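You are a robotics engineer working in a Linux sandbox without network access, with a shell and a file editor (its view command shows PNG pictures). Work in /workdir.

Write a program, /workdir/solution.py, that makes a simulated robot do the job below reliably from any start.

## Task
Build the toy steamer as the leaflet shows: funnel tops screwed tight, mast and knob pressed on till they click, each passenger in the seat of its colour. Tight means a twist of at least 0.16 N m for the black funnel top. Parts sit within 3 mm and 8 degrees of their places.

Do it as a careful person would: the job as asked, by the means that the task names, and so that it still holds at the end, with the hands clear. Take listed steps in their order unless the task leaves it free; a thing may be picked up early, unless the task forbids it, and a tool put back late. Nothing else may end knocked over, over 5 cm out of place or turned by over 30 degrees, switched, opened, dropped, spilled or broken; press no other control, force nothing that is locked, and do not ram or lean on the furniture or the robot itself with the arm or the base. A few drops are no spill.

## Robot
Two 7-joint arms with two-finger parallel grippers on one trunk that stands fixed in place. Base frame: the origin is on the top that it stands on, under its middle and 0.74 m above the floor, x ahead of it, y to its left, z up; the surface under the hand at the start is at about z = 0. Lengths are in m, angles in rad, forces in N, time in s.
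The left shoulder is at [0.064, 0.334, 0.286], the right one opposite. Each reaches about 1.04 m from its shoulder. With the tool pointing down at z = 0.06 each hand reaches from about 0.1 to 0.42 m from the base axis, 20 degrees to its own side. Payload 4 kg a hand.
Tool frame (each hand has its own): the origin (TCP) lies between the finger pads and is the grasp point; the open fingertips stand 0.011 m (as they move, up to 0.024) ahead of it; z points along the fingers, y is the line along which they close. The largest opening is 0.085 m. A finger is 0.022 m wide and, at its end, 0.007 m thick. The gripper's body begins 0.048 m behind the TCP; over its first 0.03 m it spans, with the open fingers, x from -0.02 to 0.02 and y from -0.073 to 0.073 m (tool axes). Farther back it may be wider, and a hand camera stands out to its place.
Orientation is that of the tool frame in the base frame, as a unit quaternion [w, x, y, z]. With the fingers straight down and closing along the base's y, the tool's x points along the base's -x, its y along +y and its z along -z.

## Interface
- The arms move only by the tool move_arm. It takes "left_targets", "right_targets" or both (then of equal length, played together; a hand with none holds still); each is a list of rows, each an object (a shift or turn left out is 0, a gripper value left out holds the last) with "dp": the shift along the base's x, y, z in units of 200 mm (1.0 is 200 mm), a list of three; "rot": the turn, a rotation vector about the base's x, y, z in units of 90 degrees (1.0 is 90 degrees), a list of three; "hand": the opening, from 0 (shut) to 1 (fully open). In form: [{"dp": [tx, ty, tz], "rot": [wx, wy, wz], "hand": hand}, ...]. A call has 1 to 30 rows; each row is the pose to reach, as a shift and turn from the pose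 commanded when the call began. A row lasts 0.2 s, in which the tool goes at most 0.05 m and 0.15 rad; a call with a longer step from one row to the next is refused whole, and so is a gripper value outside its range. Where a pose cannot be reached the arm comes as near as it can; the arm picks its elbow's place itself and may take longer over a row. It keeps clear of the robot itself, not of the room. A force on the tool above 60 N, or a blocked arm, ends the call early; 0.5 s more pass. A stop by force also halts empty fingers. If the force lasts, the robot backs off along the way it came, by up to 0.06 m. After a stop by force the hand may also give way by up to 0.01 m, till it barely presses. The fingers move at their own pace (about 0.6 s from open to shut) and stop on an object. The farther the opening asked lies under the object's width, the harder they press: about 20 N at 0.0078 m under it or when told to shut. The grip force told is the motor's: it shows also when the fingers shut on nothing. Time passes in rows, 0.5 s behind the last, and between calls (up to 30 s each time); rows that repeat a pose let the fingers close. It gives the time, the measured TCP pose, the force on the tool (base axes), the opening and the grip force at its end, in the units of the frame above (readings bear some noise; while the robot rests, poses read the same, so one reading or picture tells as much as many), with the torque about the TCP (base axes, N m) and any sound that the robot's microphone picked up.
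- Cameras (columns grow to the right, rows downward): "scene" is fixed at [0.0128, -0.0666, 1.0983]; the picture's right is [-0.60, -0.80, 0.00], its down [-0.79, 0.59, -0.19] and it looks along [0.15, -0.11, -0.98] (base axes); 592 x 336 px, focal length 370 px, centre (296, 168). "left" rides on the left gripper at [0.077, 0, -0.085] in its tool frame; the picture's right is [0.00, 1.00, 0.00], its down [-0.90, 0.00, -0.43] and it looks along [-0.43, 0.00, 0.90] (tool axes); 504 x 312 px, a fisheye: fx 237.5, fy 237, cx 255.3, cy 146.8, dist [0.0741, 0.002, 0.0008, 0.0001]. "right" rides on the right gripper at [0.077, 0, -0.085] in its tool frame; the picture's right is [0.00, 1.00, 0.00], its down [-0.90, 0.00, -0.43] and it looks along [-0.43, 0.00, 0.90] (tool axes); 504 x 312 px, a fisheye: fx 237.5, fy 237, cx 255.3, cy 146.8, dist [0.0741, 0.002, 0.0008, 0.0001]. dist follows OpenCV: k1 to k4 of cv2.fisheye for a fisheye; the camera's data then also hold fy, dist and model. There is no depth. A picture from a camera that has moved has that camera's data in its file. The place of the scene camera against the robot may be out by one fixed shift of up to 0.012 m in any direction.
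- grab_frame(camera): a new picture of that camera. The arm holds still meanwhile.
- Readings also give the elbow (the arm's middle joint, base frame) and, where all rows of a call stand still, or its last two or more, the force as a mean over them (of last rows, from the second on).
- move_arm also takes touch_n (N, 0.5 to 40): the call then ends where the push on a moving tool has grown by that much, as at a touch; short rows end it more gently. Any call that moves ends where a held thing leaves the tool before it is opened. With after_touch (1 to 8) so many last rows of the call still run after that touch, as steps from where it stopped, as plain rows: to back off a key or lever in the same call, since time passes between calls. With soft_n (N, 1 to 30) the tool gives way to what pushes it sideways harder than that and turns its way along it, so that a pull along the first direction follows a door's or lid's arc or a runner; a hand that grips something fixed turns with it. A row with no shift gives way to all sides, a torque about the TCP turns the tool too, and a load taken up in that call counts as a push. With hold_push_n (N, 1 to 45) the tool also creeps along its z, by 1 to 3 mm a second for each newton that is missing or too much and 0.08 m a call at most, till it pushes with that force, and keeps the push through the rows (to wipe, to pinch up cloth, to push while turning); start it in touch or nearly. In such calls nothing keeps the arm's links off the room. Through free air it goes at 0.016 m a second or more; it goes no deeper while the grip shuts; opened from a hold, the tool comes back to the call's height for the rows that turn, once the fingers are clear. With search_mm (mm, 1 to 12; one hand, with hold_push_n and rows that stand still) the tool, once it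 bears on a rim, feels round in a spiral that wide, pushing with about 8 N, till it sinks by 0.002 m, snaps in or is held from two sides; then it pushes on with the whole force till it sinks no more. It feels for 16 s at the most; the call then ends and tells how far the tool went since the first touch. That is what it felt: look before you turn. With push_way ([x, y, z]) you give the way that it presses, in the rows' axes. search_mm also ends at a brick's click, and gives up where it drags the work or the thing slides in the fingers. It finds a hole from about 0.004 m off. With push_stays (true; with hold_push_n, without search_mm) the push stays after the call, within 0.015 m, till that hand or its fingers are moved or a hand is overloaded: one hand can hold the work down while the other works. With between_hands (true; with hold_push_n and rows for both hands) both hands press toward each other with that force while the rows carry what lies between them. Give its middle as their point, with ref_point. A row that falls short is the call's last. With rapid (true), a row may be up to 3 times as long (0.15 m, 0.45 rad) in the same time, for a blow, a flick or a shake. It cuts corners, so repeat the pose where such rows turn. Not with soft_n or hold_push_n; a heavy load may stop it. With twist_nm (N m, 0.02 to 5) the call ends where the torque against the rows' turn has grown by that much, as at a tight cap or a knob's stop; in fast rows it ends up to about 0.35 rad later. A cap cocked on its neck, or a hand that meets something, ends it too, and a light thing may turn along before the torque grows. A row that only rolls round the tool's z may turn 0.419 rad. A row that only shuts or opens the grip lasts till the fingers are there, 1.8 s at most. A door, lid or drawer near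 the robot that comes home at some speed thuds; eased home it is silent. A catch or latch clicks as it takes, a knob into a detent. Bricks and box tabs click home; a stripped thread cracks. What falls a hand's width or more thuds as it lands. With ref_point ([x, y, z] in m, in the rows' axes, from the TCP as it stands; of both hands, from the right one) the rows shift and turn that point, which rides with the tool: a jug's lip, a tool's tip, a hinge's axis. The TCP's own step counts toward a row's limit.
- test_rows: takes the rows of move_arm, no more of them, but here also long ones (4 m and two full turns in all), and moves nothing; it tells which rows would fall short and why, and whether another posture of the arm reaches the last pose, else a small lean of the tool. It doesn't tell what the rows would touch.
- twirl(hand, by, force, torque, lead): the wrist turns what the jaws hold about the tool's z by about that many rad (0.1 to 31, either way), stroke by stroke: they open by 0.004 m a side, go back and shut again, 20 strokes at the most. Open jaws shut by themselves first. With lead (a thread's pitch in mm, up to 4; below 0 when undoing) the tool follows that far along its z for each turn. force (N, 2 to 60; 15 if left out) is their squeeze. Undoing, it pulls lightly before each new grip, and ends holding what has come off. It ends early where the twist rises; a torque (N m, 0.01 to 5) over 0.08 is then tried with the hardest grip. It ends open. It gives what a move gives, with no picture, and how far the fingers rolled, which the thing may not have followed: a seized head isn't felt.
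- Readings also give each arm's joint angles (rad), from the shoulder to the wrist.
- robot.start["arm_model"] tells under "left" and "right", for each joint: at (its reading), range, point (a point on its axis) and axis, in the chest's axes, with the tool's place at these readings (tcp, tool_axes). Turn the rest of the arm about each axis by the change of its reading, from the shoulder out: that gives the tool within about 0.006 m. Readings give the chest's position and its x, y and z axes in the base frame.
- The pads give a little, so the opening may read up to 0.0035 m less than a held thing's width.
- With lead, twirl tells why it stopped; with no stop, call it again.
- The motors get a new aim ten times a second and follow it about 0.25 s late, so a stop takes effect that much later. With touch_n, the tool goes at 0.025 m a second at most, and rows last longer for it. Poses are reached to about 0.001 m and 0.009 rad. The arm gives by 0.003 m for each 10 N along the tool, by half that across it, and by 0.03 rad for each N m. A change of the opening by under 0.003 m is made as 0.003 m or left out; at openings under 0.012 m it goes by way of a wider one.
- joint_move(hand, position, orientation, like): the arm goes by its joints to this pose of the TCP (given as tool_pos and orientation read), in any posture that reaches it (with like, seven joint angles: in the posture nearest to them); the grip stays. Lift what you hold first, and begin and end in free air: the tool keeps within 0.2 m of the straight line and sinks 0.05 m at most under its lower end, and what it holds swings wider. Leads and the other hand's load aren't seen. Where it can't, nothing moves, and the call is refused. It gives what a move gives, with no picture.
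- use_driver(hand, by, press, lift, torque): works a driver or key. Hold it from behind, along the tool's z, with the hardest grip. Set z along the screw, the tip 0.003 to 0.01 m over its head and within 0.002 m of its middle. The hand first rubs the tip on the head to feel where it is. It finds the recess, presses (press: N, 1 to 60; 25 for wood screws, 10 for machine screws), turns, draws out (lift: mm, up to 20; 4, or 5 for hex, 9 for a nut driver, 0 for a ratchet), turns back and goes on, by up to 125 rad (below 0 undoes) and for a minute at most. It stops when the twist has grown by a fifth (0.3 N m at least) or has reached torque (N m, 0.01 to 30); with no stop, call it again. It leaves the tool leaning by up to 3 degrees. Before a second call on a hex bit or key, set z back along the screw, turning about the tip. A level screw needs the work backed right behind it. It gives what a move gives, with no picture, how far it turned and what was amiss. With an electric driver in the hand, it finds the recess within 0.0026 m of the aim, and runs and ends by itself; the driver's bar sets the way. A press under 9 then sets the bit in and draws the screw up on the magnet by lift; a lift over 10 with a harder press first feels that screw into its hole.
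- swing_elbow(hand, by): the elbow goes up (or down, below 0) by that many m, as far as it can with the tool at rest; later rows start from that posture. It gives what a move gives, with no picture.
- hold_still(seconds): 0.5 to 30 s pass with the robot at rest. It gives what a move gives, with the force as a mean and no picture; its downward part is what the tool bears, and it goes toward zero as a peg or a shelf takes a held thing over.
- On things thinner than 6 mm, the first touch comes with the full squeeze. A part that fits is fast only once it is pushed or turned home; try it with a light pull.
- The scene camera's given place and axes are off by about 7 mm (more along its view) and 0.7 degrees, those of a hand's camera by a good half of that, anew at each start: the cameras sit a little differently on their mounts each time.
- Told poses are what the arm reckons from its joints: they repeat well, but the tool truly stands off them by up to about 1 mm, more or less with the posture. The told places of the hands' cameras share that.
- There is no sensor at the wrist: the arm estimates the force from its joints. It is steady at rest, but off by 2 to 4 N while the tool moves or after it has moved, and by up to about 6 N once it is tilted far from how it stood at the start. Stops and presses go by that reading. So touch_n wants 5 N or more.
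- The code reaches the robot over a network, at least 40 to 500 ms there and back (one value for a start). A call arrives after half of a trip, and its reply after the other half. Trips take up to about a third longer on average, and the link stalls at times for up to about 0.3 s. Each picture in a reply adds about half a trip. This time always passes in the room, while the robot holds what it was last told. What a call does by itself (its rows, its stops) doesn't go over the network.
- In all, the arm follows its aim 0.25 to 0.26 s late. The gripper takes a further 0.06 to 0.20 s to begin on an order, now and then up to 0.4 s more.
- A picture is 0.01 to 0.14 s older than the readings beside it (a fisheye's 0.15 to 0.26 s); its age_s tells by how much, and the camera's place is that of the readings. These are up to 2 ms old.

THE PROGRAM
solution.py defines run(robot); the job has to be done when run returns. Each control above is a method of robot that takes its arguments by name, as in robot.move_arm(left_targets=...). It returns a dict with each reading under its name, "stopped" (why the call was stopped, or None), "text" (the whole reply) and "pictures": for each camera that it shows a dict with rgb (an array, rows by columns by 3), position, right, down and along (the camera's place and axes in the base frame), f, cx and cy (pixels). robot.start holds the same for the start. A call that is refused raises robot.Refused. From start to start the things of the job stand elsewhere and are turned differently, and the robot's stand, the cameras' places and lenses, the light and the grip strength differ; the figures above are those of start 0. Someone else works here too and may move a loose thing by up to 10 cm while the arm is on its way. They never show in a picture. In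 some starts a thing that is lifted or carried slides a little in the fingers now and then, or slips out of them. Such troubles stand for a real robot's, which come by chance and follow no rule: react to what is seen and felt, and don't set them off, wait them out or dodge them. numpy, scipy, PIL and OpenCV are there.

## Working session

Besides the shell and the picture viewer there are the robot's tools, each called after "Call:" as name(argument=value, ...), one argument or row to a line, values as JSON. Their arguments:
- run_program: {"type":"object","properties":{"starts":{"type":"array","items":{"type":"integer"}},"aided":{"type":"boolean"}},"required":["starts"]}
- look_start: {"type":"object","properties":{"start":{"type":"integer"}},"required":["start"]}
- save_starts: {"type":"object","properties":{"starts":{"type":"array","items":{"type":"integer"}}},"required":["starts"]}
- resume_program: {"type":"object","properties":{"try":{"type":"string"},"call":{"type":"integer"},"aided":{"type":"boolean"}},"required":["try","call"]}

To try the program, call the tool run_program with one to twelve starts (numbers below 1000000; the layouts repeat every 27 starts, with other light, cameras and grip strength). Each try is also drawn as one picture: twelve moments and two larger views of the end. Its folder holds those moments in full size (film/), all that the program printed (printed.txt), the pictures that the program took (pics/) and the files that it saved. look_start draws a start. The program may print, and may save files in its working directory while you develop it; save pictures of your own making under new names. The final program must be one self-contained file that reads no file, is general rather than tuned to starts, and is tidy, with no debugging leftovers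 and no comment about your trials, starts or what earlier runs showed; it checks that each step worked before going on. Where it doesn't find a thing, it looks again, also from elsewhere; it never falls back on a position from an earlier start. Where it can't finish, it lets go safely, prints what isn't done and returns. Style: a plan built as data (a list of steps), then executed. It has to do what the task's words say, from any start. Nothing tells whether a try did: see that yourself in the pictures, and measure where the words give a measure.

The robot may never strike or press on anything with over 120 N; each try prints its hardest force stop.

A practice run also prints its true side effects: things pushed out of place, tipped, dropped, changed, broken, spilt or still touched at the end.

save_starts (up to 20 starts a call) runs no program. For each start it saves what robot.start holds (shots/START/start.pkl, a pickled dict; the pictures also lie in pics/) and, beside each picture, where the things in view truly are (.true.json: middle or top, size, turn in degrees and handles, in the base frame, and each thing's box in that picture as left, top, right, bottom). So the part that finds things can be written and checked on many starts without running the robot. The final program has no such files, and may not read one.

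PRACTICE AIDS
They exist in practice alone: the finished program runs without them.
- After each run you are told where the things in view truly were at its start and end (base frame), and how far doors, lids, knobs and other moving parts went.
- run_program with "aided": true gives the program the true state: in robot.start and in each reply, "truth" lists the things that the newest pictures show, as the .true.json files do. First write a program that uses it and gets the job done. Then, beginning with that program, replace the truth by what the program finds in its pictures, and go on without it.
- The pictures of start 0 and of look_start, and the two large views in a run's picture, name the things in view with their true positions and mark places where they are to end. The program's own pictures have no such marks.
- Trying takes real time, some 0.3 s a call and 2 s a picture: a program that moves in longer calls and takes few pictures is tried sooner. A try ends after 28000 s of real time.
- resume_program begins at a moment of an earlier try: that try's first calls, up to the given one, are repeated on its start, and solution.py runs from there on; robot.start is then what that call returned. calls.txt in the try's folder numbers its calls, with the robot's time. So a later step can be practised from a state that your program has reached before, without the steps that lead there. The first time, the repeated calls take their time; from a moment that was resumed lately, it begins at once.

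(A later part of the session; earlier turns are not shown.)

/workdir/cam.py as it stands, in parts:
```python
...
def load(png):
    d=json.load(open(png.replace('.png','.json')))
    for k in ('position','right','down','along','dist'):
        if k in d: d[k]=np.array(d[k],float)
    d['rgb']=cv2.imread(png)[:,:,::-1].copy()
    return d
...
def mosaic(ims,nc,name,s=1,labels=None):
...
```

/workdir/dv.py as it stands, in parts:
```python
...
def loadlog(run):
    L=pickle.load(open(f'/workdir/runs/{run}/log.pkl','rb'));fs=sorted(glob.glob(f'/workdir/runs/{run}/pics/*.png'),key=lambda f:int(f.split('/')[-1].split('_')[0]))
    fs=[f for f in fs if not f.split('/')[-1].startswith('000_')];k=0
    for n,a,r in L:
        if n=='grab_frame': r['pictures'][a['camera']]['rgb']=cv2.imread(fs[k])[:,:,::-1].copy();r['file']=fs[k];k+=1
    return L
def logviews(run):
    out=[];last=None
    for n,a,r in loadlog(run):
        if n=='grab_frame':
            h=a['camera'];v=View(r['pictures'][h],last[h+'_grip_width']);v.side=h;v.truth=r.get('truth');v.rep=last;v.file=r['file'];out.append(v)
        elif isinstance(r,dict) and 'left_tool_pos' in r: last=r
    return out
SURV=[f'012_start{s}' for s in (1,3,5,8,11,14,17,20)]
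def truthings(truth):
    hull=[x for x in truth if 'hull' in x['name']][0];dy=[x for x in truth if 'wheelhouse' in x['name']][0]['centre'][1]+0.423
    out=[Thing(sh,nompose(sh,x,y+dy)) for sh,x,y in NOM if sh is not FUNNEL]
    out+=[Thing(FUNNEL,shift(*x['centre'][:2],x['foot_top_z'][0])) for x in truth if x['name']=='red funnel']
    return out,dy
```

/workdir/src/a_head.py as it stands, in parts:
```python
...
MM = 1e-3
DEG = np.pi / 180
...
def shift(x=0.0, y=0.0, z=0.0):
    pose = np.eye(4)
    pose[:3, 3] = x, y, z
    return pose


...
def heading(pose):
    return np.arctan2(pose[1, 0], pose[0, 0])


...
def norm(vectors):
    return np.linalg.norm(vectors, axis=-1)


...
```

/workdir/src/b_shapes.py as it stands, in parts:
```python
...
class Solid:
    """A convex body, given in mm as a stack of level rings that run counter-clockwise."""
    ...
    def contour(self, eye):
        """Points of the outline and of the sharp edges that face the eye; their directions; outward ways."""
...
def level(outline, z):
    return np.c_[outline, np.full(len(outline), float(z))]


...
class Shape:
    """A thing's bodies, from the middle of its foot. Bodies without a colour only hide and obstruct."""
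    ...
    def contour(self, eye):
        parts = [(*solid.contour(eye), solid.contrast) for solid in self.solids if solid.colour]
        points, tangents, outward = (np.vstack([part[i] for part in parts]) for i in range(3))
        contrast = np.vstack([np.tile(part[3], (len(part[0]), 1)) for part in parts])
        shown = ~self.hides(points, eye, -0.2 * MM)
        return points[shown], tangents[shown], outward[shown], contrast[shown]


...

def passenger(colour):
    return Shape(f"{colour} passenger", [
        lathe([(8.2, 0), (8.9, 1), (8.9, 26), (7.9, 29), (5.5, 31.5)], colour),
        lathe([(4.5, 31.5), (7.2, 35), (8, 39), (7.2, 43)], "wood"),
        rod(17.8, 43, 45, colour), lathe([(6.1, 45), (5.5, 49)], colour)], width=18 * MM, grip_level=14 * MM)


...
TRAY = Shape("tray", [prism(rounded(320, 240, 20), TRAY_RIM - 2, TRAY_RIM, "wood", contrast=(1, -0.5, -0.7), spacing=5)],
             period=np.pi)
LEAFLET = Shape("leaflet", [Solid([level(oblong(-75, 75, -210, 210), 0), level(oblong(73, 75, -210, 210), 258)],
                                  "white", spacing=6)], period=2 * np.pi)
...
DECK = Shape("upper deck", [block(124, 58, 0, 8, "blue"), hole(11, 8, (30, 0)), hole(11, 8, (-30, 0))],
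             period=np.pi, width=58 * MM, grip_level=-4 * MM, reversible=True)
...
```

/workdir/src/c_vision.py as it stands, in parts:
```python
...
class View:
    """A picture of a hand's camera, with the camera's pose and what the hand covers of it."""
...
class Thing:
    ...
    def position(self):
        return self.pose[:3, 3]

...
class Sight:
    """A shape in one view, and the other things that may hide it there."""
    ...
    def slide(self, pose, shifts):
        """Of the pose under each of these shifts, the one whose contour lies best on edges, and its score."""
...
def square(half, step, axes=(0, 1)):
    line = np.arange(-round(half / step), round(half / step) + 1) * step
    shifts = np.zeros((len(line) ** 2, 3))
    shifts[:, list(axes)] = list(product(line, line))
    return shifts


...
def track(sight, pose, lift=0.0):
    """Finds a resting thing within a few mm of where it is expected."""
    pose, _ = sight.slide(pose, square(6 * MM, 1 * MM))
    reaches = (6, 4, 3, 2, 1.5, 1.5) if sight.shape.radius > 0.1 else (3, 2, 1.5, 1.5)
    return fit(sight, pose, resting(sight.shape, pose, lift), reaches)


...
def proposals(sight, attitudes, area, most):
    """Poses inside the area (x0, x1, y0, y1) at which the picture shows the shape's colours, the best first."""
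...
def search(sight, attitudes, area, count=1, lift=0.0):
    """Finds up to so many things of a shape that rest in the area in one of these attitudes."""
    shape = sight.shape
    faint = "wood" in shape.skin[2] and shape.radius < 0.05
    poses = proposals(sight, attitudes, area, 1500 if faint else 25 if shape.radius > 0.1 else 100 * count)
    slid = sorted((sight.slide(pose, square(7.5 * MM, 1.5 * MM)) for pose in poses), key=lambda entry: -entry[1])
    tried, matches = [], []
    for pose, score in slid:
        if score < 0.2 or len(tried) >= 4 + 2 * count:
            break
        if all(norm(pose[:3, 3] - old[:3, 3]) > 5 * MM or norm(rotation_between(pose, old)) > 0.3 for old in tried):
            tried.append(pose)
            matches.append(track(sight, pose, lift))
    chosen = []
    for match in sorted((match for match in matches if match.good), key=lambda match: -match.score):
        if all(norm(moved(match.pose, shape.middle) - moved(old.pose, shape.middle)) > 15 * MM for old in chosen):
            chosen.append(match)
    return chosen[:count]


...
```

View /workdir/v/a.png

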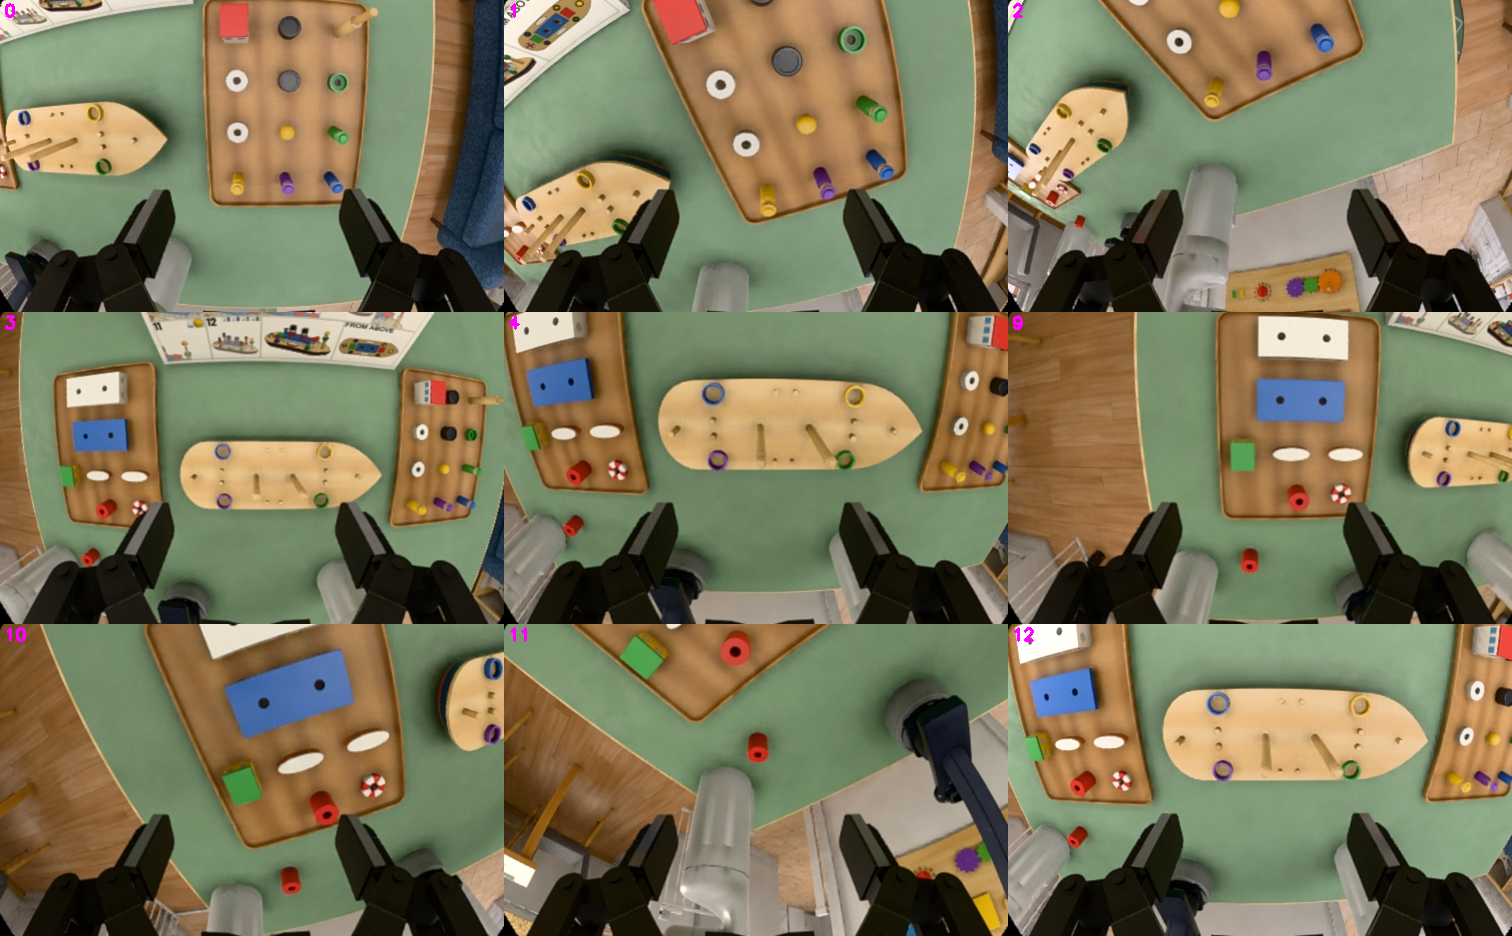

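```bash
cd /workdir; cat > t8.py <<'E'
from dv import *
CAL=pickle.load(open('cal12.pkl','rb'))
for r in SURV:
    V=logviews(r);things,dy=truthings(V[3].truth)
    for i,sh,area,P in ((3,LEAFLET,(0.45,0.75,-0.35,0.05),shift(.567,-.15+dy)),(0,TRAY,(0.2,0.5,-0.65,-0.35),shift(.34,-.495+dy)),(9,TRAY,(0.2,0.5,0.05,0.35),shift(.34,.195+dy))):
        v=V[i];v.camera=v.told@CAL[r,v.side];t0=time.time()
        ms=search(Sight(v,sh),[np.eye(4)],area)
        print(r,sh.name,[(((m.pose-P)[:2,3]*1000).round(1).tolist(),round(heading(m.pose)/DEG,1),round(m.shown,2),round(m.on_edges,2),round(float(m.in_colour),2)) for m in ms],round(time.time()-t0,1))
E
python t8.py 2>&1 | sed 's/np.float64//g'
```

```text
012_start1 leaflet [([1.9, 27.3], (0.0), (0.36), (0.63), 1.0)] 0.2
012_start1 tray [([2.3, -1.0], (-0.1), (0.74), (1.0), 0.75)] 0.3
012_start1 tray [([-0.2, -0.1], (-180.0), (0.79), (0.95), 1.0)] 0.3
012_start3 leaflet [([1.8, -2.7], (-0.1), (0.36), (0.85), 0.97)] 0.2
012_start3 tray [([0.6, -0.3], (-0.0), (0.72), (0.98), 0.79)] 0.3
012_start3 tray [([-0.2, 0.6], (-0.1), (0.74), (1.0), 1.0)] 0.3
012_start5 leaflet [([3.4, 46.6], (-0.0), (0.36), (0.64), 0.96)] 0.2
012_start5 tray [([1.5, 0.5], (179.9), (0.72), (0.97), 0.78)] 0.3
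012_start5 tray [([0.9, 0.7], (-0.1), (0.73), (0.96), 1.0)] 0.2
012_start8 leaflet [] 0.3
012_start8 tray [([2.1, -0.1], (-0.0), (0.78), (0.95), 0.78)] 0.3
012_start8 tray [([2.4, -0.1], (0.0), (0.78), (0.95), 0.9)] 0.3
012_start11 leaflet [([3.3, 24.0], (-0.0), (0.35), (0.65), 1.0)] 0.2
012_start11 tray [([3.1, -0.3], (-0.1), (0.78), (0.99), 0.76)] 0.2
012_start11 tray [([1.3, -0.6], (-0.2), (0.78), (0.97), 0.89)] 0.2
012_start14 leaflet [] 0.2
012_start14 tray [([1.2, 0.6], (-0.1), (0.78), (1.0), 0.75)] 0.3
012_start14 tray [([2.5, 1.1], (-0.1), (0.74), (0.96), 0.78)] 0.2
012_start17 leaflet [([3.0, 45.0], (-0.0), (0.35), (0.64), 0.93)] 0.3
012_start17 tray [([1.3, -0.6], (-0.2), (0.75), (1.0), 0.76)] 0.3
012_start17 tray [([0.7, -0.0], (-0.2), (0.78), (0.98), 1.0)] 0.3
012_start20 leaflet [] 0.2
012_start20 tray [([1.3, -0.6], (0.1), (0.79), (0.99), 0.76)] 0.3
012_start20 tray [([1.5, -0.7], (-0.2), (0.79), (1.0), 0.9)] 0.3
```

```bash
cd /workdir; cat > /tmp/a.py <<'E'
exec(open('dv.py').read())
CAL=pickle.load(open('cal12.pkl','rb'));ims=[]
for r in SURV:
    V=logviews(r);things,dy=truthings(V[3].truth);v=V[3];v.camera=v.told@CAL[r,v.side]
    s=Sight(v,LEAFLET);P=shift(.569,-.15+dy);im=v.rgb.astype(np.uint8).copy()
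    for p in s.contour(P)[1]: cv2.circle(im,tuple(np.round(p).astype(int).tolist()),1,(255,0,255),-1)
    ims.append(im[:110]);m=track(s,P);print(dy,(m.pose-P)[:2,3]*1000,m.on_edges,m.in_colour,[x['name'] for x in v.truth if 'leaf' in x['name']])
mosaic(ims,2,'v/a.png',1.5)
E
python /tmp/a.py
```

```text
0.0 [-0.12  2.8 ] 0.8445900015832121 0.66592085 []
-0.04999999999999999 [-0.19 -2.74] 0.847819512648761 0.97163564 []
0.04999999999999999 [1.58 4.87] 0.8788009983966422 0.6666667 []
0.0 [1.7  2.59] 0.9058843760881321 0.6666667 []
0.0 [ 1.31 -3.75] 0.878731229862428 0.97891665 []
0.0 [ 0.74 -3.21] 0.8970997493423912 1.0 []
0.0 [1.09 3.79] 0.9588959667229211 0.46659428 []
0.0 [-0.03 -4.59] 0.8695312418118184 1.0 []
```

View /workdir/v/a.png

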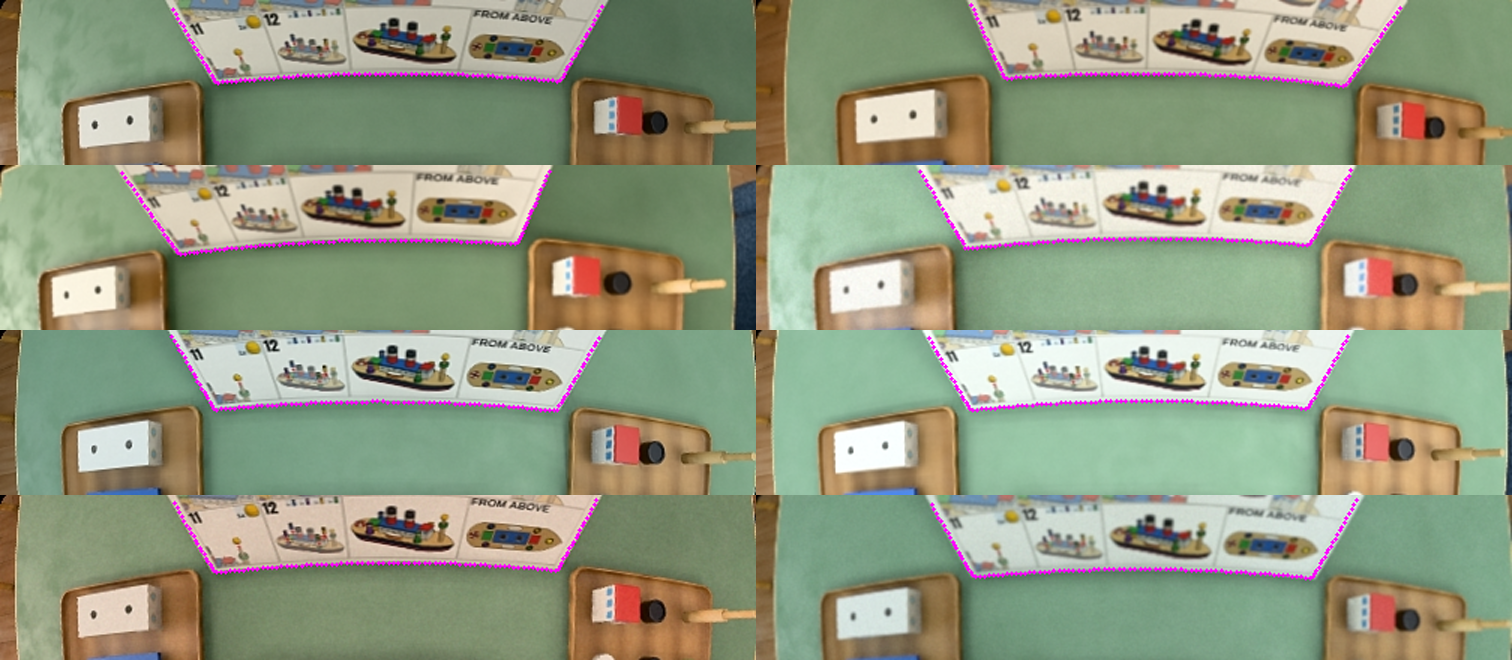

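```bash
cd /workdir; python - <<'E'
import re
p='src/b_shapes.py';s=open(p).read()
old=s[s.index('LEAFLET = '):s.index('BOAT = ')]
s=s.replace(old,'LEAFLET = Shape("leaflet", [Solid([easel_section(z) for z in (0, 20, 40, 60, 90, 130, 190, 258)], "white", spacing=6)],\n                period=2 * np.pi)\n')
s=s.replace('''def passenger(colour):''','''def easel_section(z):
    front = np.c_[np.full(13, -75 + z / np.tan(60 * DEG)), np.linspace(207, -207, 13)]
    return level(np.vstack([front, [[76, -207], [76, 207]]]), z)


def passenger(colour):''')
open(p,'w').write(s)
p='src/c_vision.py';s=open(p).read()
s=s.replace("""    slid = sorted((sight.slide(pose, square(7.5 * MM, 1.5 * MM)) for pose in poses), key=lambda entry: -entry[1])
""","""    shifts = square(max(7.5 * MM, shape.radius / 8), 1.5 * MM)
    slid = sorted((sight.slide(pose, shifts) for pose in poses), key=lambda entry: -entry[1])
""")
open(p,'w').write(s)
E
python t8.py 2>&1 | sed 's/np.float64//g' | grep -v tray
cat > t9.py <<'E'
from dv import *
CAL=pickle.load(open('cal12.pkl','rb'))
from collections import Counter
for r in SURV:
    V=logviews(r);things,dy=truthings(V[3].truth)
    for i,area in ((0,(0.05,0.6,-0.75,-0.25)),(9,(0.0,0.6,-0.05,0.45))):
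        v=V[i];v.camera=v.told@CAL[r,v.side];t0=time.time();out=[]
        for sh,n in Counter(t.shape for t in things).items():
            mine=[t for t in things if t.shape is sh and area[2]<t.position[1]<area[3]]
            ms=search(Sight(v,sh),[shift(z=0.013 if sh is DECK else 0.005)],area,n+1)
            for m in ms:
                d=min([norm((m.pose-t.pose)[:2,3]) for t in mine]+[9])
                if d>0.012:
                    o=min(things,key=lambda t:norm((m.pose-t.pose)[:2,3]))
                    out.append(f'FALSE {sh.name} {m.score:.2f} at {o.shape.name if norm((m.pose-o.pose)[:2,3])<0.04 else m.pose[:2,3].round(2)}')
                elif m.score<1.15: out.append(f'weak {sh.name} {m.score:.2f}')
            for t in mine:
                if min([norm((m.pose-t.pose)[:2,3]) for m in ms]+[9])>0.012: out.append(f'MISS {sh.name} {t.position[:2].round(2)}')
        print(r,i,round(time.time()-t0,1),'; '.join(out))
E
python t9.py
```

```text
012_start1 leaflet [] 0.8
012_start3 leaflet [] 0.8
012_start5 leaflet [] 0.9
012_start8 leaflet [] 0.7
012_start11 leaflet [] 0.8
012_start14 leaflet [] 0.8
012_start17 leaflet [] 0.8
012_start20 leaflet [] 0.8
012_start1 0 4.7 FALSE lifeboat 1.23 at [ 0.5  -0.33]; FALSE lifeboat 1.15 at [ 0.5  -0.26]; FALSE lifeboat 1.10 at [ 0.5  -0.28]; FALSE saloon 1.24 at [ 0.51 -0.29]; FALSE saloon 1.23 at [ 0.51 -0.27]; FALSE lifebuoy 1.39 at funnel band; FALSE lifebuoy 1.35 at funnel band; FALSE funnel band 1.03 at [ 0.5  -0.33]; FALSE knob 1.33 at yellow passenger; FALSE basket 0.98 at green passenger; FALSE yellow passenger 1.09 at knob
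012_start1 9 6.1 FALSE lifeboat 1.32 at [0.09 0.36]; FALSE saloon 1.16 at saloon; FALSE upper deck 1.00 at [0.37 0.15]; FALSE lifebuoy 1.39 at funnel; FALSE lifebuoy 1.38 at funnel; MISS lifebuoy [0.22 0.12]; FALSE funnel band 1.10 at [0.1  0.35]; FALSE funnel band 0.97 at [0.51 0.02]; FALSE funnel band 0.94 at [0.51 0.04]; FALSE funnel top 1.11 at [0.   0.04]
012_start3 0 4.5 FALSE lifeboat 1.25 at [ 0.5  -0.31]; FALSE lifeboat 1.14 at [ 0.5  -0.34]; FALSE lifeboat 1.08 at [ 0.49 -0.26]; FALSE saloon 1.14 at [ 0.51 -0.29]; FALSE saloon 1.10 at [ 0.51 -0.32]; FALSE lifebuoy 1.34 at funnel band; FALSE lifebuoy 1.25 at funnel top; FALSE wheelhouse 1.14 at wheelhouse; FALSE funnel band 1.14 at funnel top; FALSE knob 1.16 at yellow passenger; FALSE mast 1.15 at wheelhouse; weak basket 1.01; FALSE yellow passenger 1.08 at knob
012_start3 9 6.6 FALSE lifeboat 1.19 at [0.01 0.3 ]; FALSE saloon 1.15 at [0.03 0.32]; FALSE upper deck 0.97 at upper deck; FALSE lifebuoy 1.41 at funnel; FALSE lifebuoy 1.35 at funnel; MISS lifebuoy [0.22 0.07]; FALSE funnel band 1.05 at [0.51 0.  ]; FALSE funnel top 1.12 at [0.04 0.36]; FALSE funnel top 1.08 at [0.02 0.37]; FALSE mast 0.92 at [-0.01  0.39]
012_start5 0 4.5 FALSE lifeboat 1.19 at [ 0.5  -0.28]; FALSE lifeboat 1.11 at [ 0.5  -0.26]; FALSE lifeboat 1.06 at [ 0.08 -0.36]; FALSE saloon 1.08 at [ 0.51 -0.25]; FALSE saloon 1.04 at [ 0.05 -0.35]; FALSE lifebuoy 1.29 at funnel band; FALSE lifebuoy 1.27 at funnel band; FALSE knob 1.34 at yellow passenger; FALSE mast 1.13 at [ 0.39 -0.71]; FALSE basket 0.94 at green passenger
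012_start5 9 6.2 FALSE lifeboat 1.33 at [0.09 0.36]; FALSE lifeboat 1.27 at [0.01 0.39]; MISS lifeboat [0.29 0.26]; FALSE saloon 1.12 at saloon; FALSE upper deck 1.08 at upper deck; FALSE lifebuoy 1.36 at funnel; FALSE funnel band 0.98 at [0.51 0.04]; FALSE funnel band 0.81 at [0.51 0.07]; FALSE funnel top 0.97 at [0.01 0.04]; MISS funnel [0.15 0.36]
012_start8 0 4.7 FALSE lifeboat 1.18 at [ 0.5  -0.33]; FALSE lifeboat 1.14 at [ 0.5  -0.35]; FALSE lifeboat 1.04 at [ 0.5  -0.26]; FALSE saloon 1.20 at [ 0.51 -0.29]; FALSE saloon 1.16 at [ 0.04 -0.34]; FALSE lifebuoy 1.34 at funnel band; FALSE lifebuoy 1.32 at funnel band; FALSE funnel band 1.26 at funnel top; FALSE knob 1.22 at yellow passenger
012_start8 9 6.0 FALSE lifeboat 1.30 at [0.08 0.36]; FALSE saloon 1.14 at saloon; FALSE upper deck 1.02 at upper deck; FALSE lifebuoy 1.41 at funnel; FALSE lifebuoy 1.37 at funnel; MISS lifebuoy [0.22 0.12]; FALSE funnel band 1.09 at [ 0.51 -0.02]; FALSE funnel band 1.08 at [0.51 0.01]; FALSE funnel band 1.02 at [0.51 0.04]; FALSE funnel top 0.88 at [0.01 0.04]; FALSE mast 1.22 at lifeboat
012_start11 0 4.5 FALSE lifeboat 1.19 at [ 0.5  -0.26]; FALSE lifeboat 1.15 at [ 0.5  -0.29]; FALSE lifeboat 1.12 at [ 0.5  -0.32]; FALSE saloon 1.24 at [ 0.51 -0.3 ]; FALSE saloon 1.13 at [ 0.51 -0.28]; FALSE lifebuoy 1.36 at funnel band; FALSE lifebuoy 1.36 at funnel top; FALSE funnel band 1.15 at funnel top; FALSE knob 1.28 at yellow passenger; FALSE mast 1.05 at knob; FALSE basket 0.94 at green passenger; FALSE yellow passenger 1.16 at knob
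012_start11 9 6.2 FALSE lifeboat 1.13 at [ 0.5  -0.06]; FALSE saloon 1.16 at [0.01 0.32]; FALSE upper deck 1.01 at upper deck; FALSE lifebuoy 1.39 at funnel; FALSE lifebuoy 1.38 at funnel; MISS lifebuoy [0.22 0.12]; FALSE funnel band 1.05 at [0.51 0.04]; FALSE funnel band 0.96 at [0.51 0.02]; FALSE funnel band 0.90 at [0.5  0.05]; FALSE funnel top 0.96 at [0.03 0.36]; FALSE funnel top 0.86 at [0.05 0.35]; FALSE mast 1.20 at lifeboat
012_start14 0 4.5 FALSE lifeboat 1.18 at [ 0.5  -0.33]; FALSE lifeboat 1.13 at [ 0.5  -0.26]; FALSE lifeboat 1.07 at [ 0.5  -0.28]; FALSE saloon 1.16 at [ 0.51 -0.29]; FALSE saloon 1.14 at [ 0.51 -0.27]; FALSE lifebuoy 1.37 at funnel band; FALSE lifebuoy 1.36 at funnel band; FALSE funnel band 1.20 at funnel top; FALSE knob 1.13 at yellow passenger; FALSE yellow passenger 1.04 at knob
012_start14 9 5.9 FALSE lifeboat 1.15 at [ 0.5  -0.05]; FALSE saloon 1.07 at [0.03 0.32]; FALSE upper deck 1.03 at upper deck; FALSE lifebuoy 1.36 at funnel; FALSE lifebuoy 1.35 at funnel; MISS lifebuoy [0.22 0.12]; FALSE funnel band 1.07 at [0.51 0.03]; FALSE funnel band 0.91 at [0.5  0.05]; FALSE funnel band 0.90 at lifebuoy; FALSE funnel top 0.78 at [0.03 0.36]
012_start17 0 4.4 FALSE lifeboat 1.12 at [ 0.5  -0.26]; FALSE lifeboat 1.12 at [ 0.5  -0.34]; FALSE lifeboat 1.09 at [ 0.1  -0.36]; FALSE saloon 1.24 at [ 0.51 -0.29]; FALSE saloon 1.12 at [ 0.51 -0.27]; FALSE lifebuoy 1.25 at funnel band; FALSE lifebuoy 1.07 at funnel band; FALSE funnel band 1.11 at funnel top; FALSE knob 1.15 at yellow passenger; FALSE yellow passenger 1.00 at knob
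012_start17 9 6.1 FALSE lifeboat 1.28 at [0.08 0.37]; FALSE saloon 1.17 at [0.03 0.32]; FALSE upper deck 0.98 at upper deck; FALSE lifebuoy 1.41 at funnel; FALSE lifebuoy 1.35 at funnel; MISS lifebuoy [0.22 0.12]; FALSE wheelhouse 0.77 at funnel; FALSE funnel band 1.05 at [ 0.51 -0.01]; FALSE funnel band 0.96 at [0.51 0.02]; FALSE funnel top 1.11 at [0.   0.04]; FALSE mast 1.16 at [0.03 0.3 ]; FALSE mast 1.15 at [0.09 0.35]; FALSE funnel 0.82 at lifebuoy
012_start20 0 4.2 FALSE lifeboat 1.20 at [ 0.5  -0.26]; FALSE lifeboat 1.11 at [ 0.5 -0.3]; FALSE lifeboat 1.11 at [ 0.5  -0.28]; FALSE saloon 1.14 at [ 0.04 -0.34]; FALSE saloon 1.12 at [ 0.51 -0.26]; FALSE lifebuoy 1.42 at funnel band; FALSE lifebuoy 1.35 at funnel band; FALSE funnel band 1.20 at funnel top; FALSE knob 1.31 at yellow passenger; FALSE basket 0.93 at green passenger; FALSE yellow passenger 1.09 at knob
012_start20 9 5.5 FALSE lifeboat 1.21 at [ 0.5  -0.02]; FALSE saloon 1.02 at saloon; FALSE upper deck 0.98 at upper deck; FALSE lifebuoy 1.36 at funnel; FALSE lifebuoy 1.35 at funnel; MISS lifebuoy [0.22 0.12]; FALSE funnel band 1.01 at [0.5  0.05]; FALSE funnel band 0.85 at lifebuoy; FALSE funnel band 0.75 at [0.51 0.03]
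```

```bash
cd /workdir; cat > /tmp/a.py <<'E'
exec(open('dv.py').read())
CAL=pickle.load(open('cal12.pkl','rb'));ims=[]
for r in SURV:
    V=logviews(r);things,dy=truthings(V[3].truth);S=loadlog(r)[0][2]
    p=S['pictures']['left'];p['rgb']=cv2.imread(f'runs/{r}/pics/000_left.png')[:,:,::-1];v0=View(p,0.085);v0.side='left'
    print(r,S['left_tool_pos'],S['right_tool_pos'],S['left_orientation'],S['right_orientation'])
    for v in (v0,V[8],V[3]):
        v.camera=v.told@CAL[r,v.side];P=shift(.568,-.15+dy)
        ms=search(Sight(v,LEAFLET),[np.eye(4)],(0.4,0.8,-0.4,0.1));m=track(Sight(v,LEAFLET),P)
        print('   ',[f'{(m.pose-P)[:2,3]*1000} {m.shown:.2f} {m.on_edges:.2f} {m.in_colour:.2f}' for m in ms+[m]])
        if len(ims)<3: ims.append(v.rgb.astype(np.uint8))
mosaic(ims,3,'v/a.png')
E
python /tmp/a.py
```

```text
012_start1 [0.4527, -0.0804, 0.3088] [0.4225, -0.4635, 0.2994] [0.0, -0.001, 1.0, 0.0] [0.0, -0.002, 1.0, -0.001]
    ['[ 1.09 -6.9 ] 0.58 0.74 0.80']
    ['[27.42 21.51] 0.18 0.56 0.91', '[ 5.82 -0.  ] 0.16 1.00 0.85']
    ['[ 0.88 -5.08] 0.36 0.91 0.72']
012_start3 [0.4595, -0.0129, 0.3628] [0.4369, -0.6128, 0.2902] [0.0, 0.0, 1.0, 0.0] [0.0, 0.0, 1.0, 0.0]
    ['[23.21 -9.26] 0.86 0.54 0.72', '[ 0.46 -8.04] 0.78 0.68 0.81']
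    ['[5.43 6.29] 0.24 0.95 0.80']
    ['[ 0.76 -5.68] 0.36 0.93 0.73']
012_start5 [0.4587, -0.0315, 0.3632] [0.3856, -0.4944, 0.3486] [0.0, 0.0, 1.0, 0.001] [0.0, 0.0, 1.0, 0.0]
    ['[23.9 97. ] 0.93 0.51 0.78', '[ 0.58 -2.74] 0.72 0.72 0.81']
    ['[ 3.59 28.39] 0.28 0.58 1.00', '[ 4.94 -3.21] 0.21 0.91 0.63']
    ['[ 2.45 -3.84] 0.36 0.91 0.73']
012_start8 [0.4596, -0.0049, 0.3624] [0.3911, -0.5512, 0.3523] [0.0, 0.001, 1.0, 0.0] [0.0, 0.0, 1.0, 0.0]
    ['[2.19 4.05] 0.75 0.67 0.87']
    ['[7.05 8.31] 0.17 1.00 0.66', '[ 6.09 -0.01] 0.16 1.00 0.77']
    ['[ 2.64 -5.87] 0.36 0.92 0.78']
012_start11 [0.4598, -0.0081, 0.3626] [0.4429, -0.6089, 0.2698] [0.0, 0.0, 1.0, 0.0] [0.001, -0.001, 1.0, -0.001]
    ['[ 1.69 -8.05] 0.75 0.77 0.85']
    ['[ 17.1  -30.17] 0.20 0.52 0.72', '[ 6.81 -0.01] 0.16 1.00 0.77']
    ['[ 2.25 -6.68] 0.35 0.91 0.76']
012_start14 [0.4545, -0.07, 0.3631] [0.4371, -0.6125, 0.2701] [0.0, 0.0, 1.0, -0.001] [0.0, 0.0, 1.0, -0.001]
    ['[-0.7  -4.73] 0.71 0.73 0.89']
    ['[ 4.06 -0.01] 0.15 1.00 0.87']
    ['[ 1.59 -5.73] 0.35 0.90 0.80']
012_start17 [0.4571, -0.0502, 0.3632] [0.4867, -0.5111, 0.2961] [0.0, 0.0, 1.0, 0.0] [0.001, 0.002, 1.0, 0.0]
    ['[ 24.42 -21.81] 0.93 0.50 0.62', '[ 1.31 -6.18] 0.78 0.75 0.71']
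    ['[5.92 7.43] 0.16 1.00 0.58', '[ 4.96 -0.01] 0.16 1.00 0.69']
    ['[ 1.92 -5.62] 0.35 0.90 0.66']
012_start20 [0.4585, -0.0295, 0.3635] [0.4899, -0.5307, 0.2677] [0.0, 0.001, 1.0, -0.001] [0.0, 0.0, 1.0, 0.0]
    ['[ 0.12 -8.85] 0.76 0.75 0.88']
    ['[  3.28 -23.82] 0.20 0.54 0.67', '[ 4.3  -0.01] 0.16 1.00 0.85']
    ['[ 0.85 -7.33] 0.36 0.90 0.79']
```

View /workdir/v/a.png

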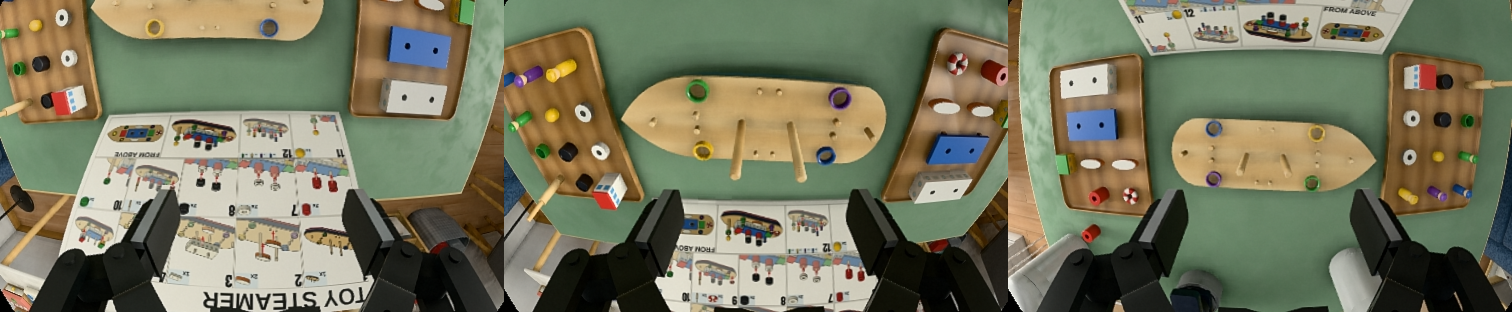

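```bash
cd /workdir; sed -i 's/np.linspace(207, -207, 13)/np.linspace(202, -202, 13)/; s/\[\[76, -207\], \[76, 207\]\]/[[76, -202], [76, 202]]/' src/b_shapes.py; cat > /tmp/a.py <<'E'
exec(open('dv.py').read())
CAL=pickle.load(open('cal12.pkl','rb'));ims=[]
for r in SURV[:3]:
    V=logviews(r);things,dy=truthings(V[3].truth)
    v=V[3];v.camera=v.told@CAL[r,v.side];P=shift(.568,-.15+dy);m=track(Sight(v,LEAFLET),P);print((m.pose-P)[:2,3]*1000,m.on_edges)
    ps=proposals(Sight(v,LEAFLET),[np.eye(4)],(0.4,0.8,-0.4,0.1),400)
    print(len(ps),[(*((p-P)[:2,3]*1000).round().astype(int).tolist(),round(heading(p)/DEG)) for p in ps[:8]],[i for i,p in enumerate(ps) if norm((p-P)[:2,3])<0.03 and abs(heading(p))<0.05][:3])
E
python /tmp/a.py
```

```text
[0.88 1.3 ] 0.9213696337418174
400 [(-62, 23, 180), (-58, 52, 180), (-58, -29, 180), (-58, -1, 180), (-72, 9, -176), (-58, 67, 180), (-67, -15, -176), (-67, 47, -176)] [59, 108, 111]
[0.74 1.26] 0.8683595365110914
400 [(-58, 21, 180), (-62, 40, 180), (-67, 25, -176), (-67, 40, -176), (-58, 59, 180), (-58, -3, 180), (-62, -3, -176), (-58, -51, 180)] [63, 96, 106]
[2.44 2.95] 0.889781810072153
400 [(-58, 41, 180), (-58, 12, 180), (-58, -31, 180), (-58, 60, 180), (-58, 74, 180), (-67, 26, -176), (-67, 65, -176), (-62, -7, -176)] [101, 127, 141]
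```

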